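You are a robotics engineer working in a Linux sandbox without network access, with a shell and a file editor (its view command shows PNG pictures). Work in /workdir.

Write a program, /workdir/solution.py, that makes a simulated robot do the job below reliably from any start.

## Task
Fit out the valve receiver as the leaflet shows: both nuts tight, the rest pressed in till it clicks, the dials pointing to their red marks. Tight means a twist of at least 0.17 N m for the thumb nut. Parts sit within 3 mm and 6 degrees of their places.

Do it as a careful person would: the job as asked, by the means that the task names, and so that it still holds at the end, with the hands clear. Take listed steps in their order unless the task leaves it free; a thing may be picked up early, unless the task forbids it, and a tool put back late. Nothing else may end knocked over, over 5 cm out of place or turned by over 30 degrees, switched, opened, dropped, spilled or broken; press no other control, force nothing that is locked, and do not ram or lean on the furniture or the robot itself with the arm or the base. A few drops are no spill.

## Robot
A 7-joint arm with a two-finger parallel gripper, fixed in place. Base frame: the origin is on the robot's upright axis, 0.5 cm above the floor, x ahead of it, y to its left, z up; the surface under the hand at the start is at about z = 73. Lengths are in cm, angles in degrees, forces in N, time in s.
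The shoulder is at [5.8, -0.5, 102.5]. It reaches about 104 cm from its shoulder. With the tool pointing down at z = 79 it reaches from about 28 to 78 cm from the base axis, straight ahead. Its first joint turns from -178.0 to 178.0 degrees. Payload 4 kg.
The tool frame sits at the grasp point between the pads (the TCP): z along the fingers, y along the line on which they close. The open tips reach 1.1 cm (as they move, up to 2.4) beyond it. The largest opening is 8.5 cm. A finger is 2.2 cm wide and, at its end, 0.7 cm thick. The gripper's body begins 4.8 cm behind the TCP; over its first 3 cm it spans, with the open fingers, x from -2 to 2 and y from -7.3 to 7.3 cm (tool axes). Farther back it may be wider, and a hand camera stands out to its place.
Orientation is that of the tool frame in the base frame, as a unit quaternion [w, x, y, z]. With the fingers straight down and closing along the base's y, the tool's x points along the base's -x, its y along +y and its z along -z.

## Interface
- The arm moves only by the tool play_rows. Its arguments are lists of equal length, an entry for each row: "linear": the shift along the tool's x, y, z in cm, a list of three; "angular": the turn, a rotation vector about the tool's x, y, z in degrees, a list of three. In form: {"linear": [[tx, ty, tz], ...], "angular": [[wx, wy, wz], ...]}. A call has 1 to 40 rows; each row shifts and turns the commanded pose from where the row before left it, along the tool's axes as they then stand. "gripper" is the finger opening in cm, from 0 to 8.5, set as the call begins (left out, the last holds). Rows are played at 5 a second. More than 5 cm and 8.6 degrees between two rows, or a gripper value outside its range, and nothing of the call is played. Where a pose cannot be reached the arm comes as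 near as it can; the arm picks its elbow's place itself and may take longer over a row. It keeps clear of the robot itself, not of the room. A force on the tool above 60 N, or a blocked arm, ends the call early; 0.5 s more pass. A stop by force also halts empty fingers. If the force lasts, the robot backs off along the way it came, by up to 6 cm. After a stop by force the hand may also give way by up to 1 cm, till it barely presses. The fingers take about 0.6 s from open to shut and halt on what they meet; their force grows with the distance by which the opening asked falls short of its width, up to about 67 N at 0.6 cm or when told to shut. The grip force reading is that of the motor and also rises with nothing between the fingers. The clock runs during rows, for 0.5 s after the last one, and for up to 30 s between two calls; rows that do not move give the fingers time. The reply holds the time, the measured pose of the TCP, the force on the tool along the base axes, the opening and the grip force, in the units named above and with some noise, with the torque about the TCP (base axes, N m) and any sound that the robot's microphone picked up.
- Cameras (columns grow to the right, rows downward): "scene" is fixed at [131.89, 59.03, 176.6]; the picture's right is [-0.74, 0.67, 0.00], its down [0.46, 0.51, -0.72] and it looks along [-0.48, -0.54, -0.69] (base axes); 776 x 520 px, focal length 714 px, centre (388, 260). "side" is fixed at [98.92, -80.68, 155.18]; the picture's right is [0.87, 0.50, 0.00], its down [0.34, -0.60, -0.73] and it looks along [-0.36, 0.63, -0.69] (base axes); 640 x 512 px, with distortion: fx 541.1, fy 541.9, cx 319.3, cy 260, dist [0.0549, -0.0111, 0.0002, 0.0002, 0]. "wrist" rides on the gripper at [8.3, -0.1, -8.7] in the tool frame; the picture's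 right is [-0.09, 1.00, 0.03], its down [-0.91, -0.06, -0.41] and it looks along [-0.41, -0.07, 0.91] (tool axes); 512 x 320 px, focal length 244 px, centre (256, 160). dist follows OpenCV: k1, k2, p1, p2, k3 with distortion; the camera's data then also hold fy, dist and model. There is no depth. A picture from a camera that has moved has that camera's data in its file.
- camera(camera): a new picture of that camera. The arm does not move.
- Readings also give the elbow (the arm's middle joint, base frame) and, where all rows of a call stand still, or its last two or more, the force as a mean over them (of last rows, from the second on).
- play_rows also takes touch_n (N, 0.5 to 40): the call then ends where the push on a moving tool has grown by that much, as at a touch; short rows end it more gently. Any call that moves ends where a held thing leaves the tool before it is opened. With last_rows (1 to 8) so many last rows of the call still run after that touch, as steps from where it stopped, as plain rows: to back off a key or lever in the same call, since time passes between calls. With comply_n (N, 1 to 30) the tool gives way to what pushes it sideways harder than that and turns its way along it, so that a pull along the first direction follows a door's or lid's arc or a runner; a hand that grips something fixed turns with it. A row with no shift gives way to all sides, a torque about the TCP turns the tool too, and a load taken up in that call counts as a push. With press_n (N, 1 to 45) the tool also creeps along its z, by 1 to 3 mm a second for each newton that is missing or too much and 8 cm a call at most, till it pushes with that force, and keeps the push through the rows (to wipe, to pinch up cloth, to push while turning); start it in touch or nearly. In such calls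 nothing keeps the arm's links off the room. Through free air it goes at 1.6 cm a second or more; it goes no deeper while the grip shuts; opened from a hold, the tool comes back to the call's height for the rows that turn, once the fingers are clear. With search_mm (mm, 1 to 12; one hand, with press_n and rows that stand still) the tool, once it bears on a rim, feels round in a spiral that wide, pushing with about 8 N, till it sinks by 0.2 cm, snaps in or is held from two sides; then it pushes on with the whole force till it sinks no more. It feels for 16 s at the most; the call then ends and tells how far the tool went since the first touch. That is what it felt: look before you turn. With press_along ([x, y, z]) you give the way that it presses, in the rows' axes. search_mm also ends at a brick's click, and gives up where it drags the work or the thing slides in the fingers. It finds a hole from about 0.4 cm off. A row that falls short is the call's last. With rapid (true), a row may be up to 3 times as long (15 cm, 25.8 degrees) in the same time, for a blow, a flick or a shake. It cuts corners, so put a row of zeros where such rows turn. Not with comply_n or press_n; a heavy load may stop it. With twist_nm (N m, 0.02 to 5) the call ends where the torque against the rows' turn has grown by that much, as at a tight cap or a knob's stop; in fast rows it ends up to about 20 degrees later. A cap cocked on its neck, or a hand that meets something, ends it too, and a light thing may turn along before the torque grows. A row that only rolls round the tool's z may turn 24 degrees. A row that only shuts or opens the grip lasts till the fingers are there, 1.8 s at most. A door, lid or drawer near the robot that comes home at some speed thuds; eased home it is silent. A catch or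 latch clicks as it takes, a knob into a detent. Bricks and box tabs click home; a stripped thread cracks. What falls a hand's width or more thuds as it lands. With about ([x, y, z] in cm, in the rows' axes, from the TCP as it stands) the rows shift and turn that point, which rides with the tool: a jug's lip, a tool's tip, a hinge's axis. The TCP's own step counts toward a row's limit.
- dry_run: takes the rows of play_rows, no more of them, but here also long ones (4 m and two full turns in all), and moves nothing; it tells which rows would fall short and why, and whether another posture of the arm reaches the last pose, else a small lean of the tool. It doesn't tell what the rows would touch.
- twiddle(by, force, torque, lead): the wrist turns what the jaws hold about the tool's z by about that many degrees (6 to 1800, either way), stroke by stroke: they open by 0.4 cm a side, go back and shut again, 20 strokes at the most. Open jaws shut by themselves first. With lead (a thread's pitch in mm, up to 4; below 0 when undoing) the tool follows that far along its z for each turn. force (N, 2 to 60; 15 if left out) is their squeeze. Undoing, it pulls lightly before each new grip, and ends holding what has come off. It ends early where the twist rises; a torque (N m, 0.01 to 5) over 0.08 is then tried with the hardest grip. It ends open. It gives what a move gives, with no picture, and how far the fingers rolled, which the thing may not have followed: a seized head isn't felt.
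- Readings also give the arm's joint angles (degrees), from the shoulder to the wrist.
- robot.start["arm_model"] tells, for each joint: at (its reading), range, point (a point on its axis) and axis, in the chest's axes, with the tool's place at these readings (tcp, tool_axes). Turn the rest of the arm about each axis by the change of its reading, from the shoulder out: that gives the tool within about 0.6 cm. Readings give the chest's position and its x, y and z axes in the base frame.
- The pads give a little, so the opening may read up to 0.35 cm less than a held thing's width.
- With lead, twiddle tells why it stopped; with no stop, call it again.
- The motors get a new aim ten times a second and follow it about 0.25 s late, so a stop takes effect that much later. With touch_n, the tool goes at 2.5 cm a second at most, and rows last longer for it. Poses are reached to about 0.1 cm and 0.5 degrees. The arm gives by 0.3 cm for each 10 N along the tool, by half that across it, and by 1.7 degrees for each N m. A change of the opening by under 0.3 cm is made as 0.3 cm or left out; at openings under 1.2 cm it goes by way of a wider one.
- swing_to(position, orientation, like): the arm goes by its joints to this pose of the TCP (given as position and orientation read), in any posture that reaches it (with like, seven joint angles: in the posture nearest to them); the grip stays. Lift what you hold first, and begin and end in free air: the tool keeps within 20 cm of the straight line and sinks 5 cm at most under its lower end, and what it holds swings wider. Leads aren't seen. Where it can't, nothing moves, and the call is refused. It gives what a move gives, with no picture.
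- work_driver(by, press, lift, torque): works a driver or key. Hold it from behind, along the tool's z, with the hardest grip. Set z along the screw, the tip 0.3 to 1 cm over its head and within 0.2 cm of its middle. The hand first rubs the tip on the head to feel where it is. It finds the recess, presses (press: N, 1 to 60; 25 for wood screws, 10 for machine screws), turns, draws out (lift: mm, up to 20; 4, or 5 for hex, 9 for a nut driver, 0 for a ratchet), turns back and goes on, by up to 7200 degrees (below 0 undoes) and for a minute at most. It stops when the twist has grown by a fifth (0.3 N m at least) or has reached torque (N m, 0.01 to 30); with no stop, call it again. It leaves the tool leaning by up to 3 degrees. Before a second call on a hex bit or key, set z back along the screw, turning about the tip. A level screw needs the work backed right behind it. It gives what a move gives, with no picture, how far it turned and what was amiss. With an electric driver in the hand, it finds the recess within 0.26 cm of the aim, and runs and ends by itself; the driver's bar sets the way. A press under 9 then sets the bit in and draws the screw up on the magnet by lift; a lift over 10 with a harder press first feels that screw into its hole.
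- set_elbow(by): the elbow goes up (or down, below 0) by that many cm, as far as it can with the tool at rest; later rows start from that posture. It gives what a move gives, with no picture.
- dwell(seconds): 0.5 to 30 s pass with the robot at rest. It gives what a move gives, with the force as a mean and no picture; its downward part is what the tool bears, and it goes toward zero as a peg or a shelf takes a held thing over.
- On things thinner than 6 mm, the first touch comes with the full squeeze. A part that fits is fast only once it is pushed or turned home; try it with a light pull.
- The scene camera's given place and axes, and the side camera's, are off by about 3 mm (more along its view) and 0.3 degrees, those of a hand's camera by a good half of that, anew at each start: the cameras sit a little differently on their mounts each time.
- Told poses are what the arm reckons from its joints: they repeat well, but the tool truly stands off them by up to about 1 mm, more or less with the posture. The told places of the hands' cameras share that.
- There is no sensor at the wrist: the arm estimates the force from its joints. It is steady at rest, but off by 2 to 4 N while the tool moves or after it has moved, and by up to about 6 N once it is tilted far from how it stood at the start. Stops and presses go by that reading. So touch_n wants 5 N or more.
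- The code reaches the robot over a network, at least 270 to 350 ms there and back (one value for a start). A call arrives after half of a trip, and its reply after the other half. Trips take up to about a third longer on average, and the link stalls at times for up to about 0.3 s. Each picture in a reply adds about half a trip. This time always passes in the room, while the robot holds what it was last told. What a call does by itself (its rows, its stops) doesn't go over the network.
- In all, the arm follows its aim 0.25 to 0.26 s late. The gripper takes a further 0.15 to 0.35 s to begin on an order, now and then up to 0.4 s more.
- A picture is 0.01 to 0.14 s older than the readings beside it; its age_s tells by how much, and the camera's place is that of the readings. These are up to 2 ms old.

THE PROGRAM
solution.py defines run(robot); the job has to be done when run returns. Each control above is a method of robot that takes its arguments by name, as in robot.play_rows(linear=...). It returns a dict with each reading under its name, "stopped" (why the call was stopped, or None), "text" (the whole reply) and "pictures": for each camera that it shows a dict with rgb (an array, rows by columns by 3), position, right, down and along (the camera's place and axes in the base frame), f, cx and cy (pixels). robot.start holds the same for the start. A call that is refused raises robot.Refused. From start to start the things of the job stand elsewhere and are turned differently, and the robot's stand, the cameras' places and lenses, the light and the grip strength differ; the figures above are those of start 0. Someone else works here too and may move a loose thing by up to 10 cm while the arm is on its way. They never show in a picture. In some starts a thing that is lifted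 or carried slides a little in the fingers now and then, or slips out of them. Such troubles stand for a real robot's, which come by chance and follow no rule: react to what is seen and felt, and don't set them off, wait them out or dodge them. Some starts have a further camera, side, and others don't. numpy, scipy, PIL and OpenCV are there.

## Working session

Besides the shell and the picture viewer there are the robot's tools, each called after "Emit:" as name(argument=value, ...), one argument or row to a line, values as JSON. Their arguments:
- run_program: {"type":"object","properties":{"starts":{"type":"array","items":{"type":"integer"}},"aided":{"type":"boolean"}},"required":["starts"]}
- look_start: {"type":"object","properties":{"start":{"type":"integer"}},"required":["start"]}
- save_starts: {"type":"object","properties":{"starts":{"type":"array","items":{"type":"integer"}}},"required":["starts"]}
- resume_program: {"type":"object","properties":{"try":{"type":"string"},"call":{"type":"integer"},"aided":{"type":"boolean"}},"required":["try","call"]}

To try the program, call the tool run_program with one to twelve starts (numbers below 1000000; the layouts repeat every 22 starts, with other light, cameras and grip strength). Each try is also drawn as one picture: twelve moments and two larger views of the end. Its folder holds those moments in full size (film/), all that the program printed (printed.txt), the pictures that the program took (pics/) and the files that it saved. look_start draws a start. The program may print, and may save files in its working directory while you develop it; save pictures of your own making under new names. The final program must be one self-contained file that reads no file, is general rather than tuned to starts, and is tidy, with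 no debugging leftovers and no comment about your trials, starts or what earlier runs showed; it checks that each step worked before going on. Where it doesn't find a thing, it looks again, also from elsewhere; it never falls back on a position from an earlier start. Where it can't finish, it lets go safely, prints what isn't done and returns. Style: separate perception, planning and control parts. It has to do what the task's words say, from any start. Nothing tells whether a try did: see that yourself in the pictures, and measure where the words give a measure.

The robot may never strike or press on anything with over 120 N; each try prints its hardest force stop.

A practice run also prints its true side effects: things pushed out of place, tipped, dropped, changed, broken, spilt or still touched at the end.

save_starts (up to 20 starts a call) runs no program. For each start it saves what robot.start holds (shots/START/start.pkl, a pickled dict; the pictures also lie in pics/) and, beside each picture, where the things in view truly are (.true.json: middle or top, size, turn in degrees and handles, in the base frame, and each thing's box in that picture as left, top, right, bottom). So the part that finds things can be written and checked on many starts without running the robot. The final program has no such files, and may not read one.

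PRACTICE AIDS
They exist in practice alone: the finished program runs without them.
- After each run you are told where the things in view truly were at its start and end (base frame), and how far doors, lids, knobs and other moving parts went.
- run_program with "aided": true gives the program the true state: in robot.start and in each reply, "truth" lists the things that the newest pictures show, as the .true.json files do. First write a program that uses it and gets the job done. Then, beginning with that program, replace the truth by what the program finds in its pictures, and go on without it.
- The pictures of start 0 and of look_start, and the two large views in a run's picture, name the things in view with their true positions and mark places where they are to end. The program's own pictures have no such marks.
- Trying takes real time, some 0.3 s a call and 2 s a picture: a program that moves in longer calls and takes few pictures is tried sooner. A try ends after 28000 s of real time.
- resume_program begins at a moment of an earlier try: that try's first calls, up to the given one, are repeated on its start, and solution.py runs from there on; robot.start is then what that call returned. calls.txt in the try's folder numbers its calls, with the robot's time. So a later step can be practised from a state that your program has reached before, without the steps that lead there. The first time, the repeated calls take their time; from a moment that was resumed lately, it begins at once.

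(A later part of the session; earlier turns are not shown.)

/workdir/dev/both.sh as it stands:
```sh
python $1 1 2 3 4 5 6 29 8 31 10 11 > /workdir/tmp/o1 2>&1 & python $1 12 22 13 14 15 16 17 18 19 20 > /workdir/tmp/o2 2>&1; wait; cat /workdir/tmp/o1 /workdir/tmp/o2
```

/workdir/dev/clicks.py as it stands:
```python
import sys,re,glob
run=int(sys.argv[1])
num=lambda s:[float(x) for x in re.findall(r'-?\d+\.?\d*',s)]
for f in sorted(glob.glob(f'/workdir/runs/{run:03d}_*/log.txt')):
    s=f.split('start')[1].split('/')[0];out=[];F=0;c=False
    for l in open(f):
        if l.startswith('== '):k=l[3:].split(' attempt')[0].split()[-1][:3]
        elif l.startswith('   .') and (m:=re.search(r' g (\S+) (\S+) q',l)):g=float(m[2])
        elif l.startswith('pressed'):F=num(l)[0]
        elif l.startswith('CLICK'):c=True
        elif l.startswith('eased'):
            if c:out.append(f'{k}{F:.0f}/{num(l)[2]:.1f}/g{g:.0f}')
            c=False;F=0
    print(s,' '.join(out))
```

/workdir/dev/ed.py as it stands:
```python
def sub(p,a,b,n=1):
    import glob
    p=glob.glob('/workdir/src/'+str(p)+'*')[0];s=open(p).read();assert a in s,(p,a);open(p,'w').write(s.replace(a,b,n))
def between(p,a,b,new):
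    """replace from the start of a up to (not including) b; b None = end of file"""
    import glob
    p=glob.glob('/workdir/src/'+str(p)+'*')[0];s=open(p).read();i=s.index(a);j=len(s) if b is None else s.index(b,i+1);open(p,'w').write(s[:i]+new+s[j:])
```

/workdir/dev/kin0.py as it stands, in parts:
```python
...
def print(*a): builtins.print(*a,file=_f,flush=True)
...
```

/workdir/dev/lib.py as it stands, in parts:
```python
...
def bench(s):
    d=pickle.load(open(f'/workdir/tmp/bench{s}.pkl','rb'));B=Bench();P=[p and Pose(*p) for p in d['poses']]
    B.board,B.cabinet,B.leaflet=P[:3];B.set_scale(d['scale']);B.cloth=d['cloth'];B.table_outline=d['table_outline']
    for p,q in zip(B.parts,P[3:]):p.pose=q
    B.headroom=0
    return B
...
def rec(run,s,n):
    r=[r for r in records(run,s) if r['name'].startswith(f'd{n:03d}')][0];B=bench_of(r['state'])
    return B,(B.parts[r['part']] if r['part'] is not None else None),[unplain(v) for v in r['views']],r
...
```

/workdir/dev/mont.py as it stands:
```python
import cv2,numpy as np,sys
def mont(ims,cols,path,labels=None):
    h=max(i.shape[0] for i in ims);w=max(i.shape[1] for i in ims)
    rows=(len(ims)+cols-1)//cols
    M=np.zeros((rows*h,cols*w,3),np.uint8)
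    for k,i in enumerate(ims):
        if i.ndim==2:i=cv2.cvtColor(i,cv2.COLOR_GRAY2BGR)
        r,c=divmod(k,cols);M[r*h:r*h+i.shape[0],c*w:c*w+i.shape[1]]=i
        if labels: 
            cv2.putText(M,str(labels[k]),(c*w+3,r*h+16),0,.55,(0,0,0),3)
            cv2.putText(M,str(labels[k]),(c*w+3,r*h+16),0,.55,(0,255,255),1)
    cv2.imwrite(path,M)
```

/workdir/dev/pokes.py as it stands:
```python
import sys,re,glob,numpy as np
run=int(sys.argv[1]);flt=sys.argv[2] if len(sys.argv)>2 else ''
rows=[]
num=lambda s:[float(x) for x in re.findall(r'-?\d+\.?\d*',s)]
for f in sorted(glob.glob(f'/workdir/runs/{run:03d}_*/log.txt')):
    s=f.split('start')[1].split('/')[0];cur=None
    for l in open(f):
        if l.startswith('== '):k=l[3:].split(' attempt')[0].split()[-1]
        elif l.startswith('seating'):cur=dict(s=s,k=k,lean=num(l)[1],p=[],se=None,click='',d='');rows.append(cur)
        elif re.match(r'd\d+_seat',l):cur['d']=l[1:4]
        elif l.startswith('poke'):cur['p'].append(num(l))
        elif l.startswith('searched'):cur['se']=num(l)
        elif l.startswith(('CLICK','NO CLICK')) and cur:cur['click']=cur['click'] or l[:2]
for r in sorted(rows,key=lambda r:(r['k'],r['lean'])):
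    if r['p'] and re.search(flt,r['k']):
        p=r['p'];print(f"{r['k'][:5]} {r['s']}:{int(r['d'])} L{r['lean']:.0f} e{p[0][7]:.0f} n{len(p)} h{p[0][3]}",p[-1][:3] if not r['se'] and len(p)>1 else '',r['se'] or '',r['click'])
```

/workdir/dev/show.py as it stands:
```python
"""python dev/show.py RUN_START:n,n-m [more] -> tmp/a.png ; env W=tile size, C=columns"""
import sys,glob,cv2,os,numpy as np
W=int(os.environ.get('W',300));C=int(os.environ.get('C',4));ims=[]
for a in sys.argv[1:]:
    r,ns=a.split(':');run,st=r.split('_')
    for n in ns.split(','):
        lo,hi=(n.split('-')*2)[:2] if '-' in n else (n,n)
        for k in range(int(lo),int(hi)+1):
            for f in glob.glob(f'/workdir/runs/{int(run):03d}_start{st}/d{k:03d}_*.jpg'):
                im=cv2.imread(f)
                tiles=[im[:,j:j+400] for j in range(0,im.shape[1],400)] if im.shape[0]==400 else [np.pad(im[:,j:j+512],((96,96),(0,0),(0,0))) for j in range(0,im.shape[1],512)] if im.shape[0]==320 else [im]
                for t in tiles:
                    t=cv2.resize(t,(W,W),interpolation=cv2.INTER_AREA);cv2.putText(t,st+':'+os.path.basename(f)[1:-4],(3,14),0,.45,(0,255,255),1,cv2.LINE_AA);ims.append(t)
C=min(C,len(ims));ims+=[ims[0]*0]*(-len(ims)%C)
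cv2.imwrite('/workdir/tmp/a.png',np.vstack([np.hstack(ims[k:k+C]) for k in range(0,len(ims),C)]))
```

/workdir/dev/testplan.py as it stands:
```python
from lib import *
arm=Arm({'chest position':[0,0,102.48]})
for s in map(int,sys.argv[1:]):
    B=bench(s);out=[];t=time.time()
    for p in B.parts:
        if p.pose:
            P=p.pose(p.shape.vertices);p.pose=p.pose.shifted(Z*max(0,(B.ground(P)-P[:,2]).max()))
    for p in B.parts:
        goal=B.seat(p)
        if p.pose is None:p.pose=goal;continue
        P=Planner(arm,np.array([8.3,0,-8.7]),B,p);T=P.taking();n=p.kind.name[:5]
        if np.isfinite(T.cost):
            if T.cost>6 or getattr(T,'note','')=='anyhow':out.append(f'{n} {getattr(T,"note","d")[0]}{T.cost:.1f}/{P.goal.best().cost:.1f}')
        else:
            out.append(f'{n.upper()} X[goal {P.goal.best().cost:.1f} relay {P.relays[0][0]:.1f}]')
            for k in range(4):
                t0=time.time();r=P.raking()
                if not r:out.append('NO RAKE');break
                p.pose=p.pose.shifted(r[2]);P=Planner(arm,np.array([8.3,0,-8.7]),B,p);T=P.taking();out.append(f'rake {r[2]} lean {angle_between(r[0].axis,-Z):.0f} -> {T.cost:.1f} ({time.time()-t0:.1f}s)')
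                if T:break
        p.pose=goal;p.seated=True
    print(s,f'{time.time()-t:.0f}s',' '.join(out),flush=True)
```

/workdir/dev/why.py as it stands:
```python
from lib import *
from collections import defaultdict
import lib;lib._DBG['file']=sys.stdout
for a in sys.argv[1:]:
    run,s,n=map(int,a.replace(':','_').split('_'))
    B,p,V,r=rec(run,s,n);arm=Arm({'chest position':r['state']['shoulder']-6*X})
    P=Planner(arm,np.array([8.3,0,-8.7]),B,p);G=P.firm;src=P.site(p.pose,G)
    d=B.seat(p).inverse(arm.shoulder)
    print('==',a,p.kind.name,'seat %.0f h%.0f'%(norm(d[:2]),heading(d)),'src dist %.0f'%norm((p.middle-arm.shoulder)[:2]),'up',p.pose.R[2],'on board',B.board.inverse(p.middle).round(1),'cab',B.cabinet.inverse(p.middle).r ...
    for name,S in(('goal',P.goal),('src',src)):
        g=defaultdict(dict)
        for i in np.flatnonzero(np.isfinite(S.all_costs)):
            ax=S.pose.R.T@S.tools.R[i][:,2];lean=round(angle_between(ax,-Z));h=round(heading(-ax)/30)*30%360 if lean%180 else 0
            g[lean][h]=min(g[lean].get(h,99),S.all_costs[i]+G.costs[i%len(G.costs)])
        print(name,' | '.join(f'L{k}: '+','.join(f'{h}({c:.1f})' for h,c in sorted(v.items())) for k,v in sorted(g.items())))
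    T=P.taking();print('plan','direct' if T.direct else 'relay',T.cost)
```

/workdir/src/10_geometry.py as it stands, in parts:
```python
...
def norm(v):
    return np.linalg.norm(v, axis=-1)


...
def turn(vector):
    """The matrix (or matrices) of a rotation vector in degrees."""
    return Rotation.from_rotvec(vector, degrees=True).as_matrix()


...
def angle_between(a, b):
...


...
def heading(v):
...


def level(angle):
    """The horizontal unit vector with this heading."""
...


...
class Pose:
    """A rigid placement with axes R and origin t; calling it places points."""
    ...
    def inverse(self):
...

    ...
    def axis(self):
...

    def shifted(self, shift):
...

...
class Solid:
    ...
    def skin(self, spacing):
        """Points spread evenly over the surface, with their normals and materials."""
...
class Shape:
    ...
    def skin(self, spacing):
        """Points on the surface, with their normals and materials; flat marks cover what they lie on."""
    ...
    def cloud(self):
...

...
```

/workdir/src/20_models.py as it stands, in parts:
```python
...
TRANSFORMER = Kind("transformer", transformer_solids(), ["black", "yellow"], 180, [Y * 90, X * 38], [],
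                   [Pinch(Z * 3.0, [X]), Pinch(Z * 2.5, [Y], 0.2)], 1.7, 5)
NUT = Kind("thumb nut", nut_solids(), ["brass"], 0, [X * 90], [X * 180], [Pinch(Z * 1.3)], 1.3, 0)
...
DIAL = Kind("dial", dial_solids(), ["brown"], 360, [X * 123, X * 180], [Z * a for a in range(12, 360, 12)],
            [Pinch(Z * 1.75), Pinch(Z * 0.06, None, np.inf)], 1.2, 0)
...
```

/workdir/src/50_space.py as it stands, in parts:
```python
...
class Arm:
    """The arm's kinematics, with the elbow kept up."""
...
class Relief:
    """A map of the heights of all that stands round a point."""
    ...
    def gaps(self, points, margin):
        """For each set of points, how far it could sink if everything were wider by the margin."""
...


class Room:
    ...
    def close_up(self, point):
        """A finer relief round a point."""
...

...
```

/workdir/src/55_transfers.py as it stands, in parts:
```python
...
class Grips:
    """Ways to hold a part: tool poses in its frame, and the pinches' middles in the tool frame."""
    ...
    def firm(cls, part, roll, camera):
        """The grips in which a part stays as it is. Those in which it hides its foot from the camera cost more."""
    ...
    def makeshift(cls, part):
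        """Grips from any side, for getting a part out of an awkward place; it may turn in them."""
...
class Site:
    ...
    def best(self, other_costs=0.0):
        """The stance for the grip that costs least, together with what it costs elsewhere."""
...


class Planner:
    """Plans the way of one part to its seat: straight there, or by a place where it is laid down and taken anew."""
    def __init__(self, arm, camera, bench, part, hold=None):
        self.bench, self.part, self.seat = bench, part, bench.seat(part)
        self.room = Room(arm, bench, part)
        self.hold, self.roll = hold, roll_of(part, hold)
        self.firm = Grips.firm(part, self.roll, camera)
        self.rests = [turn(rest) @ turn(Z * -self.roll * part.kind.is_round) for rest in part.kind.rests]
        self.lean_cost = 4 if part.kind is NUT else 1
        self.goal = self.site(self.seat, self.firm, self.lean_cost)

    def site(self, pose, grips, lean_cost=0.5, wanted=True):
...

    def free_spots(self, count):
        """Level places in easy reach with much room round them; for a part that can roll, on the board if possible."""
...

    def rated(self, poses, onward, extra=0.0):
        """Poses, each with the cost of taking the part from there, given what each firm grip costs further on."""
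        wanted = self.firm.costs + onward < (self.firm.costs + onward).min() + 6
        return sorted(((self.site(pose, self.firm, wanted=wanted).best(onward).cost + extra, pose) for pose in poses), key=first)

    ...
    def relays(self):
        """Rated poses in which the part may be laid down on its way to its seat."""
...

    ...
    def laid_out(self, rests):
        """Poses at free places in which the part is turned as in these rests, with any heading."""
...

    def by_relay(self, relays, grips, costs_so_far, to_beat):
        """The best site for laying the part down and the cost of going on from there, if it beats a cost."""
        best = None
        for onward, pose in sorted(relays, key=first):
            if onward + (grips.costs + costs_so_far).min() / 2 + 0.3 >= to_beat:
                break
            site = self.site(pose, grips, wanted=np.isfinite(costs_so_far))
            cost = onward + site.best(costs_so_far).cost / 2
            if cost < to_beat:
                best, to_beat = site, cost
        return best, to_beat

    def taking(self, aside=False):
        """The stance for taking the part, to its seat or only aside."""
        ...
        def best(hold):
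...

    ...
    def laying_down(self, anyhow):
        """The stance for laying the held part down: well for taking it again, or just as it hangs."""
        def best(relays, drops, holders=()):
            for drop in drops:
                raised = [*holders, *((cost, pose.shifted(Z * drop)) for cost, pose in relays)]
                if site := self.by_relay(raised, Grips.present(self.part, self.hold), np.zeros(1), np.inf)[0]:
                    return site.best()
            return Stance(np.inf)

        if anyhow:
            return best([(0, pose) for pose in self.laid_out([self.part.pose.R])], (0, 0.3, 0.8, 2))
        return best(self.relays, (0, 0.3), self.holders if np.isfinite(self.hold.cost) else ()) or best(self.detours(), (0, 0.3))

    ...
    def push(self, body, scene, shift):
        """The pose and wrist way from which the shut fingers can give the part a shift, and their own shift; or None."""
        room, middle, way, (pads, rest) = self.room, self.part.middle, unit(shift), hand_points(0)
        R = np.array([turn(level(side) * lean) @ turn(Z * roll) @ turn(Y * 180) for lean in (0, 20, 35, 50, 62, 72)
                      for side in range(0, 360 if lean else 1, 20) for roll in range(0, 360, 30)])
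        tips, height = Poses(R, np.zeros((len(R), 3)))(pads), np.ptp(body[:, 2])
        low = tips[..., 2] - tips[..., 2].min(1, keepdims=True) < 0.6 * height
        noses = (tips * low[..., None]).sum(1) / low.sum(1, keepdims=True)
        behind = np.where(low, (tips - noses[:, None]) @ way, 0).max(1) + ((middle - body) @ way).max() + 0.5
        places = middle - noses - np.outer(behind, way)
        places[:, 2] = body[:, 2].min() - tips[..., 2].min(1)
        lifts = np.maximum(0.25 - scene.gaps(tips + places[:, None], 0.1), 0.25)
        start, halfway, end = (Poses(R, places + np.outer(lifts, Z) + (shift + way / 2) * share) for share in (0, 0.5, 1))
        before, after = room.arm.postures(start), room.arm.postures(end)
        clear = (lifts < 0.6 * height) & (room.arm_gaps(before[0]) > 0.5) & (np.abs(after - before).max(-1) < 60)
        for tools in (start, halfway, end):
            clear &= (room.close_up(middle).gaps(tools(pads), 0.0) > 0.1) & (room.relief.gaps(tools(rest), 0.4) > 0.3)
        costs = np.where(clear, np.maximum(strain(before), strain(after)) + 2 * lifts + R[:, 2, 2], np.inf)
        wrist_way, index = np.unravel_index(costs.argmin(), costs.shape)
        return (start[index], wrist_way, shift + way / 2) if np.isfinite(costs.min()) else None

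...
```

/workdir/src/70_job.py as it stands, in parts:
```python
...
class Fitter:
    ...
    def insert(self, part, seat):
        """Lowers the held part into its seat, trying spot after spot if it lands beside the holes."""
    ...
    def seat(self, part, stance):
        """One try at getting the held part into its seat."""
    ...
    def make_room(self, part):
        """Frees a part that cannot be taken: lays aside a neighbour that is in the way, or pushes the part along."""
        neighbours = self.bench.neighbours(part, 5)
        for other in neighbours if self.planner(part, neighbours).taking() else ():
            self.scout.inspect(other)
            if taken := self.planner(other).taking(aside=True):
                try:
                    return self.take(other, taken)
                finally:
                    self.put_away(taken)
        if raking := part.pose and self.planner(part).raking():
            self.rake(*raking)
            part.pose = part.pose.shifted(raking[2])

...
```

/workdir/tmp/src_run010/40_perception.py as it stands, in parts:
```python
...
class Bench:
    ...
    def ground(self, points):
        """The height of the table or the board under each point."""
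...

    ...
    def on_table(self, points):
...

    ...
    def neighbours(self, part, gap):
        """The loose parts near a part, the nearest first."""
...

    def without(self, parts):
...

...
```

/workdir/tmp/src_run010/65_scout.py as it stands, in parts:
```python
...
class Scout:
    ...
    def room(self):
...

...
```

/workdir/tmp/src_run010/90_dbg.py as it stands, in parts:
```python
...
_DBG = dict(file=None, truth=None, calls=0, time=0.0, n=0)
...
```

```bash
cd /workdir/dev; cat > t1.py <<'EOF'
from lib import *
B,p,V,r=rec(10,15,184);arm=Arm({'chest position':r['state']['shoulder']-6*X})
P=Planner(arm,np.array([8.3,0,-8.7]),B,p);G=Grips.makeshift(p)
print(B.scale,sorted(set(G.widths)))
S=P.site(p.pose,G)
rim=G.widths>6
print('rim grips',rim.sum(),'feasible',(rim&np.isfinite(S.costs)).sum())
a=angle_between(G.tools.axis,X)
print('all',sorted(set(a[rim].round(-1))),'ok',sorted(set(a[rim&np.isfinite(S.costs)].round(-1))))
print('other ok',sorted(set(a[~rim&np.isfinite(S.costs)].round(-1))))
for c,pose in P.relays[:6]:
    T=P.site(pose,G);print(round(c,1),sorted(set(a[rim&np.isfinite(T.costs)].round(-1))),sorted(set(a[~rim&np.isfinite(T.costs)].round(-1))))
for pose in P.laid_out([p.pose.R])[:12]:
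    p.pose=pose;P=Planner(arm,np.array([8.3,0,-8.7]),B,p);import lib;lib._DBG['file']=sys.stdout;print('--');P.taking()
EOF
python t1.py
```

```text
0.9278139514771884 [1.5, 1.9, 2.1, 2.2, 2.3, 5.9, 6.0, 6.2, 6.4, 6.7, 6.9, 7.0, 7.1, 7.2, 7.3]
rim grips 4706 feasible 799
all [60.0, 70.0, 80.0, 90.0, 100.0, 110.0, 120.0, 130.0, 140.0, 150.0, 160.0, 170.0, 180.0] ok [90.0, 100.0, 110.0, 120.0, 130.0, 140.0]
other ok [100.0, 110.0, 120.0, 130.0, 140.0, 150.0]
2.8 [] []
2.8 [] []
2.8 [] []
2.8 [] []
2.8 [] []
2.8 [] []
--
   relay inf None None True
   relay inf None None False
   relay inf None None True
   relay inf None None False
--
   relay inf None None True
   relay inf None None False
   relay inf None None True
   relay inf None None False
--
   relay inf None None True
   relay inf None None False
   relay inf None None True
   relay inf None None False
--
   relay inf None None True
   relay inf None None False
   relay inf None None True
   relay inf None None False
--
   relay inf None None True
   relay inf None None False
   relay inf None None True
   relay inf None None False
--
   relay inf None None True
   relay inf None None False
   relay inf None None True
   relay inf None None False
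--
   relay inf None None True
   relay inf None None False
   relay inf None None True
   relay inf None None False
--
   relay inf None None True
   relay inf None None False
   relay inf None None True
   relay inf None None False
--
   relay inf None None True
   relay inf None None False
   relay inf None None True
   relay inf None None False
--
   relay inf None None True
   relay inf None None False
   relay inf None None True
   relay inf None None False
--
   relay inf None None True
   relay inf None None False
   relay inf None None True
   relay inf None None False
--
   relay inf None None True
   relay inf None None False
   relay inf None None True
   relay inf None None False
```

```bash
cd /workdir && cat > tmp/e4.py <<'EOF'
import sys; sys.path.insert(0,'/workdir/dev')
from ed import *
between(55,"    def rated(","    def by_relay(",'''    def rated(self, poses, extra=0.0):
        """Poses, each with the cost of getting the part from there to its seat."""
        wanted = self.firm.costs + self.goal.costs < self.goal.best().cost + 6
        costs = [self.site(pose, self.firm, wanted=wanted).best(self.goal.costs).cost + extra for pose in poses]
        return sorted(zip(costs, poses), key=first)

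    @cached_property
    def relays(self):
        """Rated poses in which the part may be laid down on its way."""
        return self.rated(self.laid_out(np.eye(3) if self.part.kind in (TRANSFORMER, NUT, DIAL) else self.lying))

    @cached_property
    def holders(self):
        """Rated poses in those of the board's holders in which there is room for the part."""
        body = self.part.shape.cloud[self.part.shape.cloud[:, 2] > 0.3]
        return self.rated([pose for pose in self.bench.holders(self.part.kind)
                           if self.room.close_up(pose.t).gaps(pose(body), 0.1) > -0.35], 1.5)

    def detours(self):
        """Worse poses to leave the part in: tipped, so that it drops into a relay's pose, or halfway turned over."""
        tips = turn([0 * Z] + [level(side) * tip for tip in (25, 45) for side in range(0, 360, 45)])
        detours = [(cost + 6 * (1 - R[2, 2]), self.grounded(R @ pose.R, pose(self.part.shape.middle)).shifted(Z * 0.7))
                   for cost, pose in self.relays[:8] for R in tips]
        return detours + [(8, pose.shifted(Z * 0.3)) for pose in self.laid_out(self.lying) if self.part.pose.axis[2] < -0.8]

    def grounded(self, R, spot):
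        """The pose with these axes in which the part touches the ground at a spot."""
        pose = Pose(R, spot) @ Pose(t=-self.part.shape.middle)
        return pose.shifted(Z * (self.bench.ground(spot) - pose(self.part.shape.vertices)[:, 2].min()))

    def laid_out(self, rest):
        """Poses at free places in which the part is turned as in this rest, with any heading."""
        return [self.grounded(R @ rest, spot) for spot in self.free_spots(4) for R in turn(np.outer(range(0, 360, 30), Z))]

''')
sub(55,"        self.rests = [turn(rest) @ turn(Z * -self.roll * part.kind.is_round) for rest in part.kind.rests]\n",
"        self.lying = turn(part.kind.rests[0]) @ turn(Z * -self.roll * part.kind.is_round)\n")
sub(55,"self.laid_out([self.part.pose.R])","self.laid_out(self.part.pose.R)")
EOF
python tmp/e4.py; cd dev; time python why.py 10_14:62 10_14:73 10_15:184  2>&1 | grep -v "^goal" | cut -c1-300; sh both.sh testplan.py
```

```text
== 10_14:62 dial seat 57 h-97 src dist 63 up [-0.34  0.79 -0.51] on board [17.8 -2.1  1.7] cab [-0.5 13.9 -3.5] relay 0.1
src L105: 90(2.4),120(1.4) | L120: 90(2.0),120(1.6)
   relay inf None None True
   relay inf None None False
   relay 3.8 [ 7.21 51.97 76.07] [-0.35  0.61  0.71] True
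plan relay 4.779097423047578
== 10_14:73 dial seat 57 h-96 src dist 50 up [ 0.  0. -1.] on board [ 24.8 -19.5  -0.4] cab [17.3 18.7 -4.8] relay 0.1
src 
   relay inf None None True
   relay inf None None False
   relay inf None None True
   relay 9.7 [37.88 46.29 77.53] [ 0.    0.84 -0.54] False
plan relay 10.6885309522211
== 10_15:184 horn seat 50 h-59 src dist 60 up [ 0.5   0.84 -0.21] on board [-31.3  15.3   1. ] cab [  5.3 -37.6  -4.1] relay 2.8
src L78: 60(1.4) | L90: 30(1.5),60(0.2) | L105: 30(0.8),60(0.1) | L120: 30(1.2),60(0.4) | L140: 30(1.7),60(0.8)
   relay inf None None True
   relay inf None None False
   relay inf None None True
   relay 6.8 [56.51 67.29 81.81] [-0.71  0.68 -0.18] False
plan relay 7.829378777912373
1 13s orang d6.2/0.0
2 7s 
3 9s 
4 13s orang d6.9/0.2
5 10s 
6 6s 
29 22s CONDE X[goal 0.1 relay 2.6] rake [2. 0. 0.] lean 50 -> inf (3.2s) rake [-2.  0.  0.] lean 35 -> inf (2.3s) rake [2. 0. 0.] lean 50 -> inf (3.3s) rake [-2.  0.  0.] lean 35 -> inf (2.3s)
8 8s orang d6.1/0.0
31 9s orang d6.3/0.0
10 9s conde d6.1/0.1
11 6s 
12 9s 
22 9s conde d6.9/0.0
13 7s 
14 9s 
15 8s ORANG X[goal 0.0 relay 2.9] NO RAKE
16 9s 
17 10s 
18 12s 
19 9s 
20 8s 
real	0m22.673s
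user	0m21.908s
sys	0m0.748s
```

```bash
cd /workdir && python dev/brief.py 10_15 orange | cut -c1-600; python dev/brief.py 10_29 condenser | cut -c1-400; grep -h "_inspect_orange" runs/010_start15/log.txt | head -2; python dev/show.py 10_29:34,35; cp tmp/a.png tmp/b.png; cd dev; cat > t1.py <<'EOF'
from lib import *
arm=Arm({'chest position':[0,0,102.48]})
B=bench(15);p=B.parts[8];print(p.kind.name,p.pose.R[2],B.board.inverse(p.middle),B.cabinet.inverse(p.middle),norm((p.middle-arm.shoulder)[:2]),[(o.kind.name,B.board.inverse(o.middle)) for o in B.neighbours(p,5)])
B=bench(29)
for p in B.parts[3:5]:print(p.kind.name,p.pose.R[2],B.board.inverse(p.middle),p.pose.R.T@B.board.R,B.board.inverse(arm.shoulder),norm((p.middle-arm.shoulder)[:2]),[(o.kind.name,B.board.inverse(o.middle)) for o in B.neighbours(p,5)],B.scale)
B,p,V,r=rec(10,29,34)
print(p.kind.name,p.pose.R[2],B.board.inverse(p.middle),p.pose.R.T@B.board.R,B.board.inverse(arm.shoulder),norm((p.middle-arm.shoulder)[:2]),[(o.kind.name,B.board.inverse(o.middle)) for o in B.neighbours(p,5)],B.scale)
EOF
python t1.py
```

```text
orange coil#1 c802 t1761: d094 q1.02; TROUBLE there is no way to take it;
orange coil#4 c838 t1857: d101 q1.02; relay 5.2/15; L0.3;
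orange coil#5 c861 t1911: d104 q0.75; direct 2.6/45; S2.1/47; P12(h0.11 [-0.48 0. 0.]); CLICK30; d110
condenser#1 c428 t1013: d034 q0.91; TROUBLE there is no way to take it;
condenser#1 c435 t1029: d035 q0.75; relay 4.8/15; L0.1;
condenser#2 c458 t1084: d038 q0.90; direct 2.6/55; S1.5/33; P4(h0.02 [-0.2 0. 0.]); CLICK40; d044
condenser#4 c499 t1176: d045 q0.77; !rake [2. 0. 0.]; TROUBLE there is no way to take it;
condenser#7 c516 t1226: d046 q0.79; !rake [-1.88 0.68 0.]; TROUBLE there is no way to take it;
condenser#10 c533 t1271: d047 q0.81; !rake [2. 0. 0.]; TROUBLE there is no way to take it;
condenser#13 c548 t1313: d048 q0.80; !rake [-2. 0. 0.]; TROUBLE there is no way to take it;
d094_inspect_orangecoil q 1.02 true-est [0.09 0.07 0.04] tilt 91/90 yaw -60.0/-61
d101_inspect_orangecoil q 1.02 true-est [0.04 0.03 0.01] tilt 91/90 yaw -60.0/-60
orange coil [ 0.  1. -0.] [-24.1    1.75   0.88] [  1.95 -23.88  -4.2 ] 65.59597957827684 [('gold valve', array([-24.27,   6.27,   4.23])), ('green coil', array([-29.26,  -0.3 ,   3.78])), ('condenser', array([-24.92,  -3.79,   0.73])), ('silver valve', array([-19.26,   7.28,   4.22]))]
condenser [0. 1. 0.] [-36.92   4.75  -0.  ] [[-0.2   0.98  0.  ]
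 [ 0.   -0.    1.  ]
 [ 0.98  0.2  -0.  ]] [ 20.24 -56.69  27.72] 83.9104313493968 [] 0.9678584624646023
condenser [-0.  1. -0.] [-24.4    1.62   0.73] [[ 0.45 -0.89 -0.  ]
 [ 0.   -0.    1.  ]
 [-0.89 -0.45  0.  ]] [ 20.24 -56.69  27.72] 73.43323514115365 [('gold valve', array([-19.23,  -2.75,   1.71])), ('green coil', array([-30.48,   0.03,   3.89])), ('red valve', array([-16.12,   1.61,   1.71]))] 0.9678584624646023
condenser [-0.  1.  0.] [-36.92   4.6   -0.09] [[-0.22  0.98  0.  ]
 [-0.   -0.    1.  ]
 [ 0.98  0.22  0.  ]] [ 20.21 -56.83  27.71] 83.88321442927342 [] 0.9669480815701361
```

View /workdir/tmp/b.png

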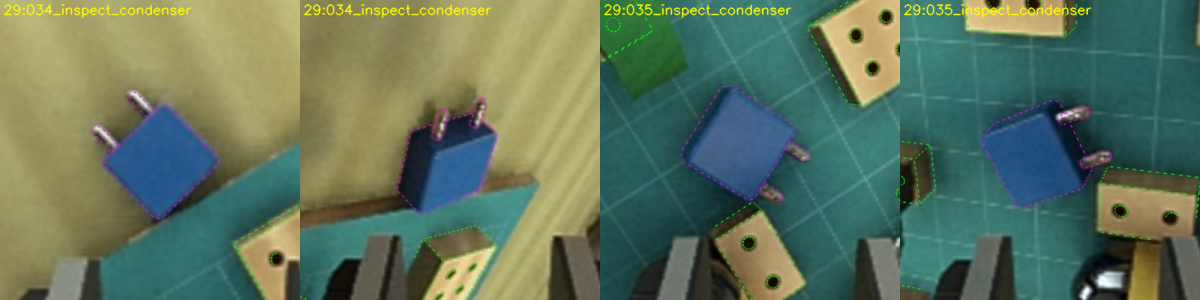

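```bash
cd /workdir && cat > tmp/e5.py <<'EOF'
import sys; sys.path.insert(0,'/workdir/dev')
from ed import *
sub(55,"        low = tips[..., 2] - tips[..., 2].min(1, keepdims=True) < 0.6 * height\n","        low = tips[..., 2] - tips[..., 2].min(1, keepdims=True) < height\n")
sub(70,"neighbours = self.bench.neighbours(part, 5)","neighbours = self.bench.neighbours(part, 8)")
EOF
python tmp/e5.py; cd dev; python testplan.py 29; cat > t1.py <<'EOF'
from lib import *
arm=Arm({'chest position':[0,0,102.48]})
B,p,V,r=rec(10,29,34)
N=B.neighbours(p,8);print([o.kind.name for o in N])
print(Planner(arm,np.array([8.3,0,-8.7]),B.without(N),p).taking().cost)
import lib;lib._DBG['file']=sys.stdout
for o in N:print(Planner(arm,np.array([8.3,0,-8.7]),B,o).taking(aside=True).cost)
EOF
python t1.py
```

```text
29 23s CONDE X[goal 0.1 relay 2.6] rake [2. 0. 0.] lean 35 -> inf (3.5s) rake [-2.  0.  0.] lean 35 -> inf (2.4s) rake [2. 0. 0.] lean 35 -> inf (3.5s) rake [-2.  0.  0.] lean 35 -> inf (2.4s)
['green coil']
5.4405967081345405
   relay 1.6 [55.68 45.74 75.93] [-0. -0.  1.] True
2.647136817954213
```

```bash
cd /workdir/dev; cat > t1.py <<'EOF'
from lib import *
arm=Arm({'chest position':[0,0,102.48]})
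B,part,V,r=rec(10,29,34)
self=Planner(arm,np.array([8.3,0,-8.7]),B,part)
body = part.pose(part.shape.skin(0.3)[0])
scene = Relief(self.room.ground, np.vstack([self.room.points, part.pose(part.shape.cloud)]), part.middle, 16, 0.1)
print('to robot',heading(arm.shoulder-part.middle),'board x',heading(B.board.R[:,0]))
for a in range(0,360,20):
    way=level(a);o=[]
    for length in (1.5,3,6,9):
        end, path = part.middle + way * length, body + way * np.arange(0.5, length + 0.1, 0.5)[:, None, None]
        g=self.room.close_up(part.middle).gaps(path, 0.0).min();t=self.bench.on_table(end + way * 6)
        o.append(f'g{g:.1f} t{int(t)}'+(f' ease {self.site(part.pose.shifted(way * length), self.firm).best().cost:.1f} push {bool(self.push(body,scene,way*length))}' if g>-.4 and t else ''))
    print(a,o)
EOF
python t1.py
```

```text
to robot -136.34766405549934 board x -89.27375192217622
0 ['g0.0 t1 ease inf push True', 'g0.0 t1 ease inf push True', 'g0.0 t1 ease inf push False', 'g0.0 t1 ease inf push False']
20 ['g0.0 t1 ease inf push True', 'g0.0 t1 ease inf push True', 'g0.0 t1 ease inf push False', 'g0.0 t1 ease inf push False']
40 ['g0.0 t1 ease inf push False', 'g0.0 t1 ease inf push False', 'g0.0 t1 ease inf push False', 'g0.0 t1 ease inf push False']
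60 ['g0.0 t1 ease inf push False', 'g0.0 t1 ease inf push False', 'g0.0 t1 ease inf push False', 'g0.0 t1 ease inf push False']
80 ['g0.0 t1 ease inf push False', 'g0.0 t1 ease inf push False', 'g0.0 t1 ease inf push False', 'g0.0 t1 ease inf push False']
100 ['g0.0 t1 ease inf push False', 'g0.0 t1 ease inf push False', 'g0.0 t1 ease inf push False', 'g0.0 t1 ease inf push False']
120 ['g0.0 t1 ease inf push False', 'g0.0 t1 ease inf push False', 'g0.0 t1 ease inf push False', 'g0.0 t1 ease inf push False']
140 ['g0.0 t1 ease inf push False', 'g0.0 t1 ease inf push False', 'g0.0 t1 ease inf push False', 'g0.0 t1 ease inf push False']
160 ['g0.0 t1 ease inf push False', 'g0.0 t1 ease inf push False', 'g0.0 t1 ease inf push False', 'g0.0 t1 ease inf push False']
180 ['g0.0 t1 ease inf push False', 'g0.0 t1 ease inf push False', 'g0.0 t1 ease inf push False', 'g0.0 t1 ease inf push False']
200 ['g-0.8 t1', 'g-0.8 t1', 'g-0.8 t1', 'g-5.5 t1']
220 ['g-0.8 t1', 'g-0.8 t1', 'g-7.9 t1', 'g-8.1 t1']
240 ['g-0.8 t1', 'g-0.8 t1', 'g-8.1 t1', 'g-8.1 t1']
260 ['g-0.8 t1', 'g-1.9 t1', 'g-1.9 t1', 'g-1.9 t1']
280 ['g-0.8 t1', 'g-1.9 t1', 'g-1.9 t1', 'g-1.9 t1']
300 ['g-0.8 t1', 'g-1.9 t1', 'g-1.9 t1', 'g-1.9 t1']
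320 ['g-0.8 t1', 'g-1.9 t1', 'g-1.9 t1', 'g-1.9 t1']
340 ['g-0.8 t1', 'g-0.8 t1', 'g-0.8 t1', 'g-0.8 t1']
```

```bash
cd /workdir && python dev/clicks.py 10 | cut -c1-220 | head -70; python dev/pokes.py 10 transformer | cut -c1-200 | head -30
```

```text
0 con12/0.1/g67 dia20/0.1/g67 dia12/0.2/g67 lig20/0.1/g66 coi40/0.5/g66 coi30/0.2/g67 val20/0.1/g65 val20/0.0/g67 hor12/0.0/g67
1 con40/-0.0/g51 con40/0.1/g51 dia40/0.1/g51 dia40/0.1/g51 coi40/0.1/g50 coi40/0.2/g50 val20/0.2/g50 val30/0.1/g50 val30/0.1/g51 hor40/0.2/g51
13 con30/0.1/g51 con20/0.1/g51 dia40/0.2/g51 dia40/-0.0/g51 lig20/-0.2/g51 coi40/-0.5/g50 coi30/0.2/g51 val30/-0.0/g51 val30/0.0/g51 val30/0.1/g51 hor45/-0.8/g51
14 con0/0.1/g85 con0/0.1/g84 dia40/0.2/g85 lig0/0.1/g84 coi40/0.1/g84 coi30/0.1/g85 val20/0.0/g85 val30/0.0/g85 val20/0.1/g85 hor45/-0.9/g85
15 con20/0.1/g95 con20/0.0/g95 dia30/0.2/g94 dia30/0.1/g95 lig12/0.2/g95 coi0/0.1/g95 coi30/0.0/g91 val30/0.2/g92 val20/0.1/g90 val20/0.2/g93
16 con12/0.1/g40 con0/0.1/g40 dia30/0.2/g40 dia30/0.1/g40 lig12/0.1/g40 coi20/0.2/g40 coi40/-0.0/g40 val30/0.1/g39 val20/0.1/g39 val30/0.1/g40
2 con30/0.0/g52 dia30/0.3/g52 dia30/0.2/g52 lig0/0.2/g52 coi40/-0.3/g51 coi30/0.4/g52 val12/0.2/g52 val12/0.0/g52 val0/0.2/g51 hor12/0.2/g51
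29 con40/-0.1/g32 dia40/0.3/g32 dia40/-0.0/g32 lig12/-0.1/g32 coi12/0.2/g32 coi0/0.1/g32 val12/0.0/g32 val30/0.0/g32 val0/0.2/g32
3 con12/0.1/g30 con12/0.1/g31 dia30/0.2/g31 dia40/-0.3/g30 lig0/0.2/g31 coi0/0.0/g31 coi12/0.3/g31 val12/0.1/g31 val0/0.2/g31 val0/0.2/g31 hor30/-0.2/g31
31 con40/0.1/g70 con40/0.1/g70 dia40/0.1/g70 dia40/0.2/g70 lig0/0.1/g70 coi45/0.1/g70 coi40/0.2/g70 val12/0.3/g70 val0/0.2/g68 val0/0.2/g70 hor0/0.1/g70
4 con20/-0.0/g33 con20/0.0/g33 dia12/0.0/g33 dia12/0.0/g33 lig12/0.1/g33 coi12/0.3/g34 coi20/0.1/g32 val45/-3.2/g33 val20/0.0/g33 val20/-0.0/g32 hor12/0.0/g33
6 con30/-0.1/g41 con30/0.0/g41 dia20/0.2/g41 dia30/-0.1/g41 lig12/0.2/g41 coi30/-0.9/g39 coi30/-0.7/g40 val12/-0.0/g41 val0/0.0/g41 val20/0.1/g41 hor30/-0.8/g40
trans 4:6 L2 e62 n1 h-1.65   NO
trans 3:7 L3 e62 n1 h-1.32   NO
trans 14:6 L10 e71 n1 h-1.38   NO
trans 16:6 L11 e69 n1 h-1.48   NO
trans 29:6 L11 e50 n1 h-1.51   NO
trans 6:6 L11 e53 n1 h-1.3   NO
trans 1:6 L12 e52 n1 h-1.47   NO
trans 13:6 L12 e70 n1 h-1.34   NO
trans 15:6 L12 e70 n1 h-1.16   NO
trans 0:6 L22 e80 n4 h0.11 [-0.2, 0.0, 0.0]  NO
trans 2:6 L23 e80 n14 h0.21 [-0.12, 0.08, 0.0]  NO
trans 31:9 L23 e78 n1 h-1.44   NO
```

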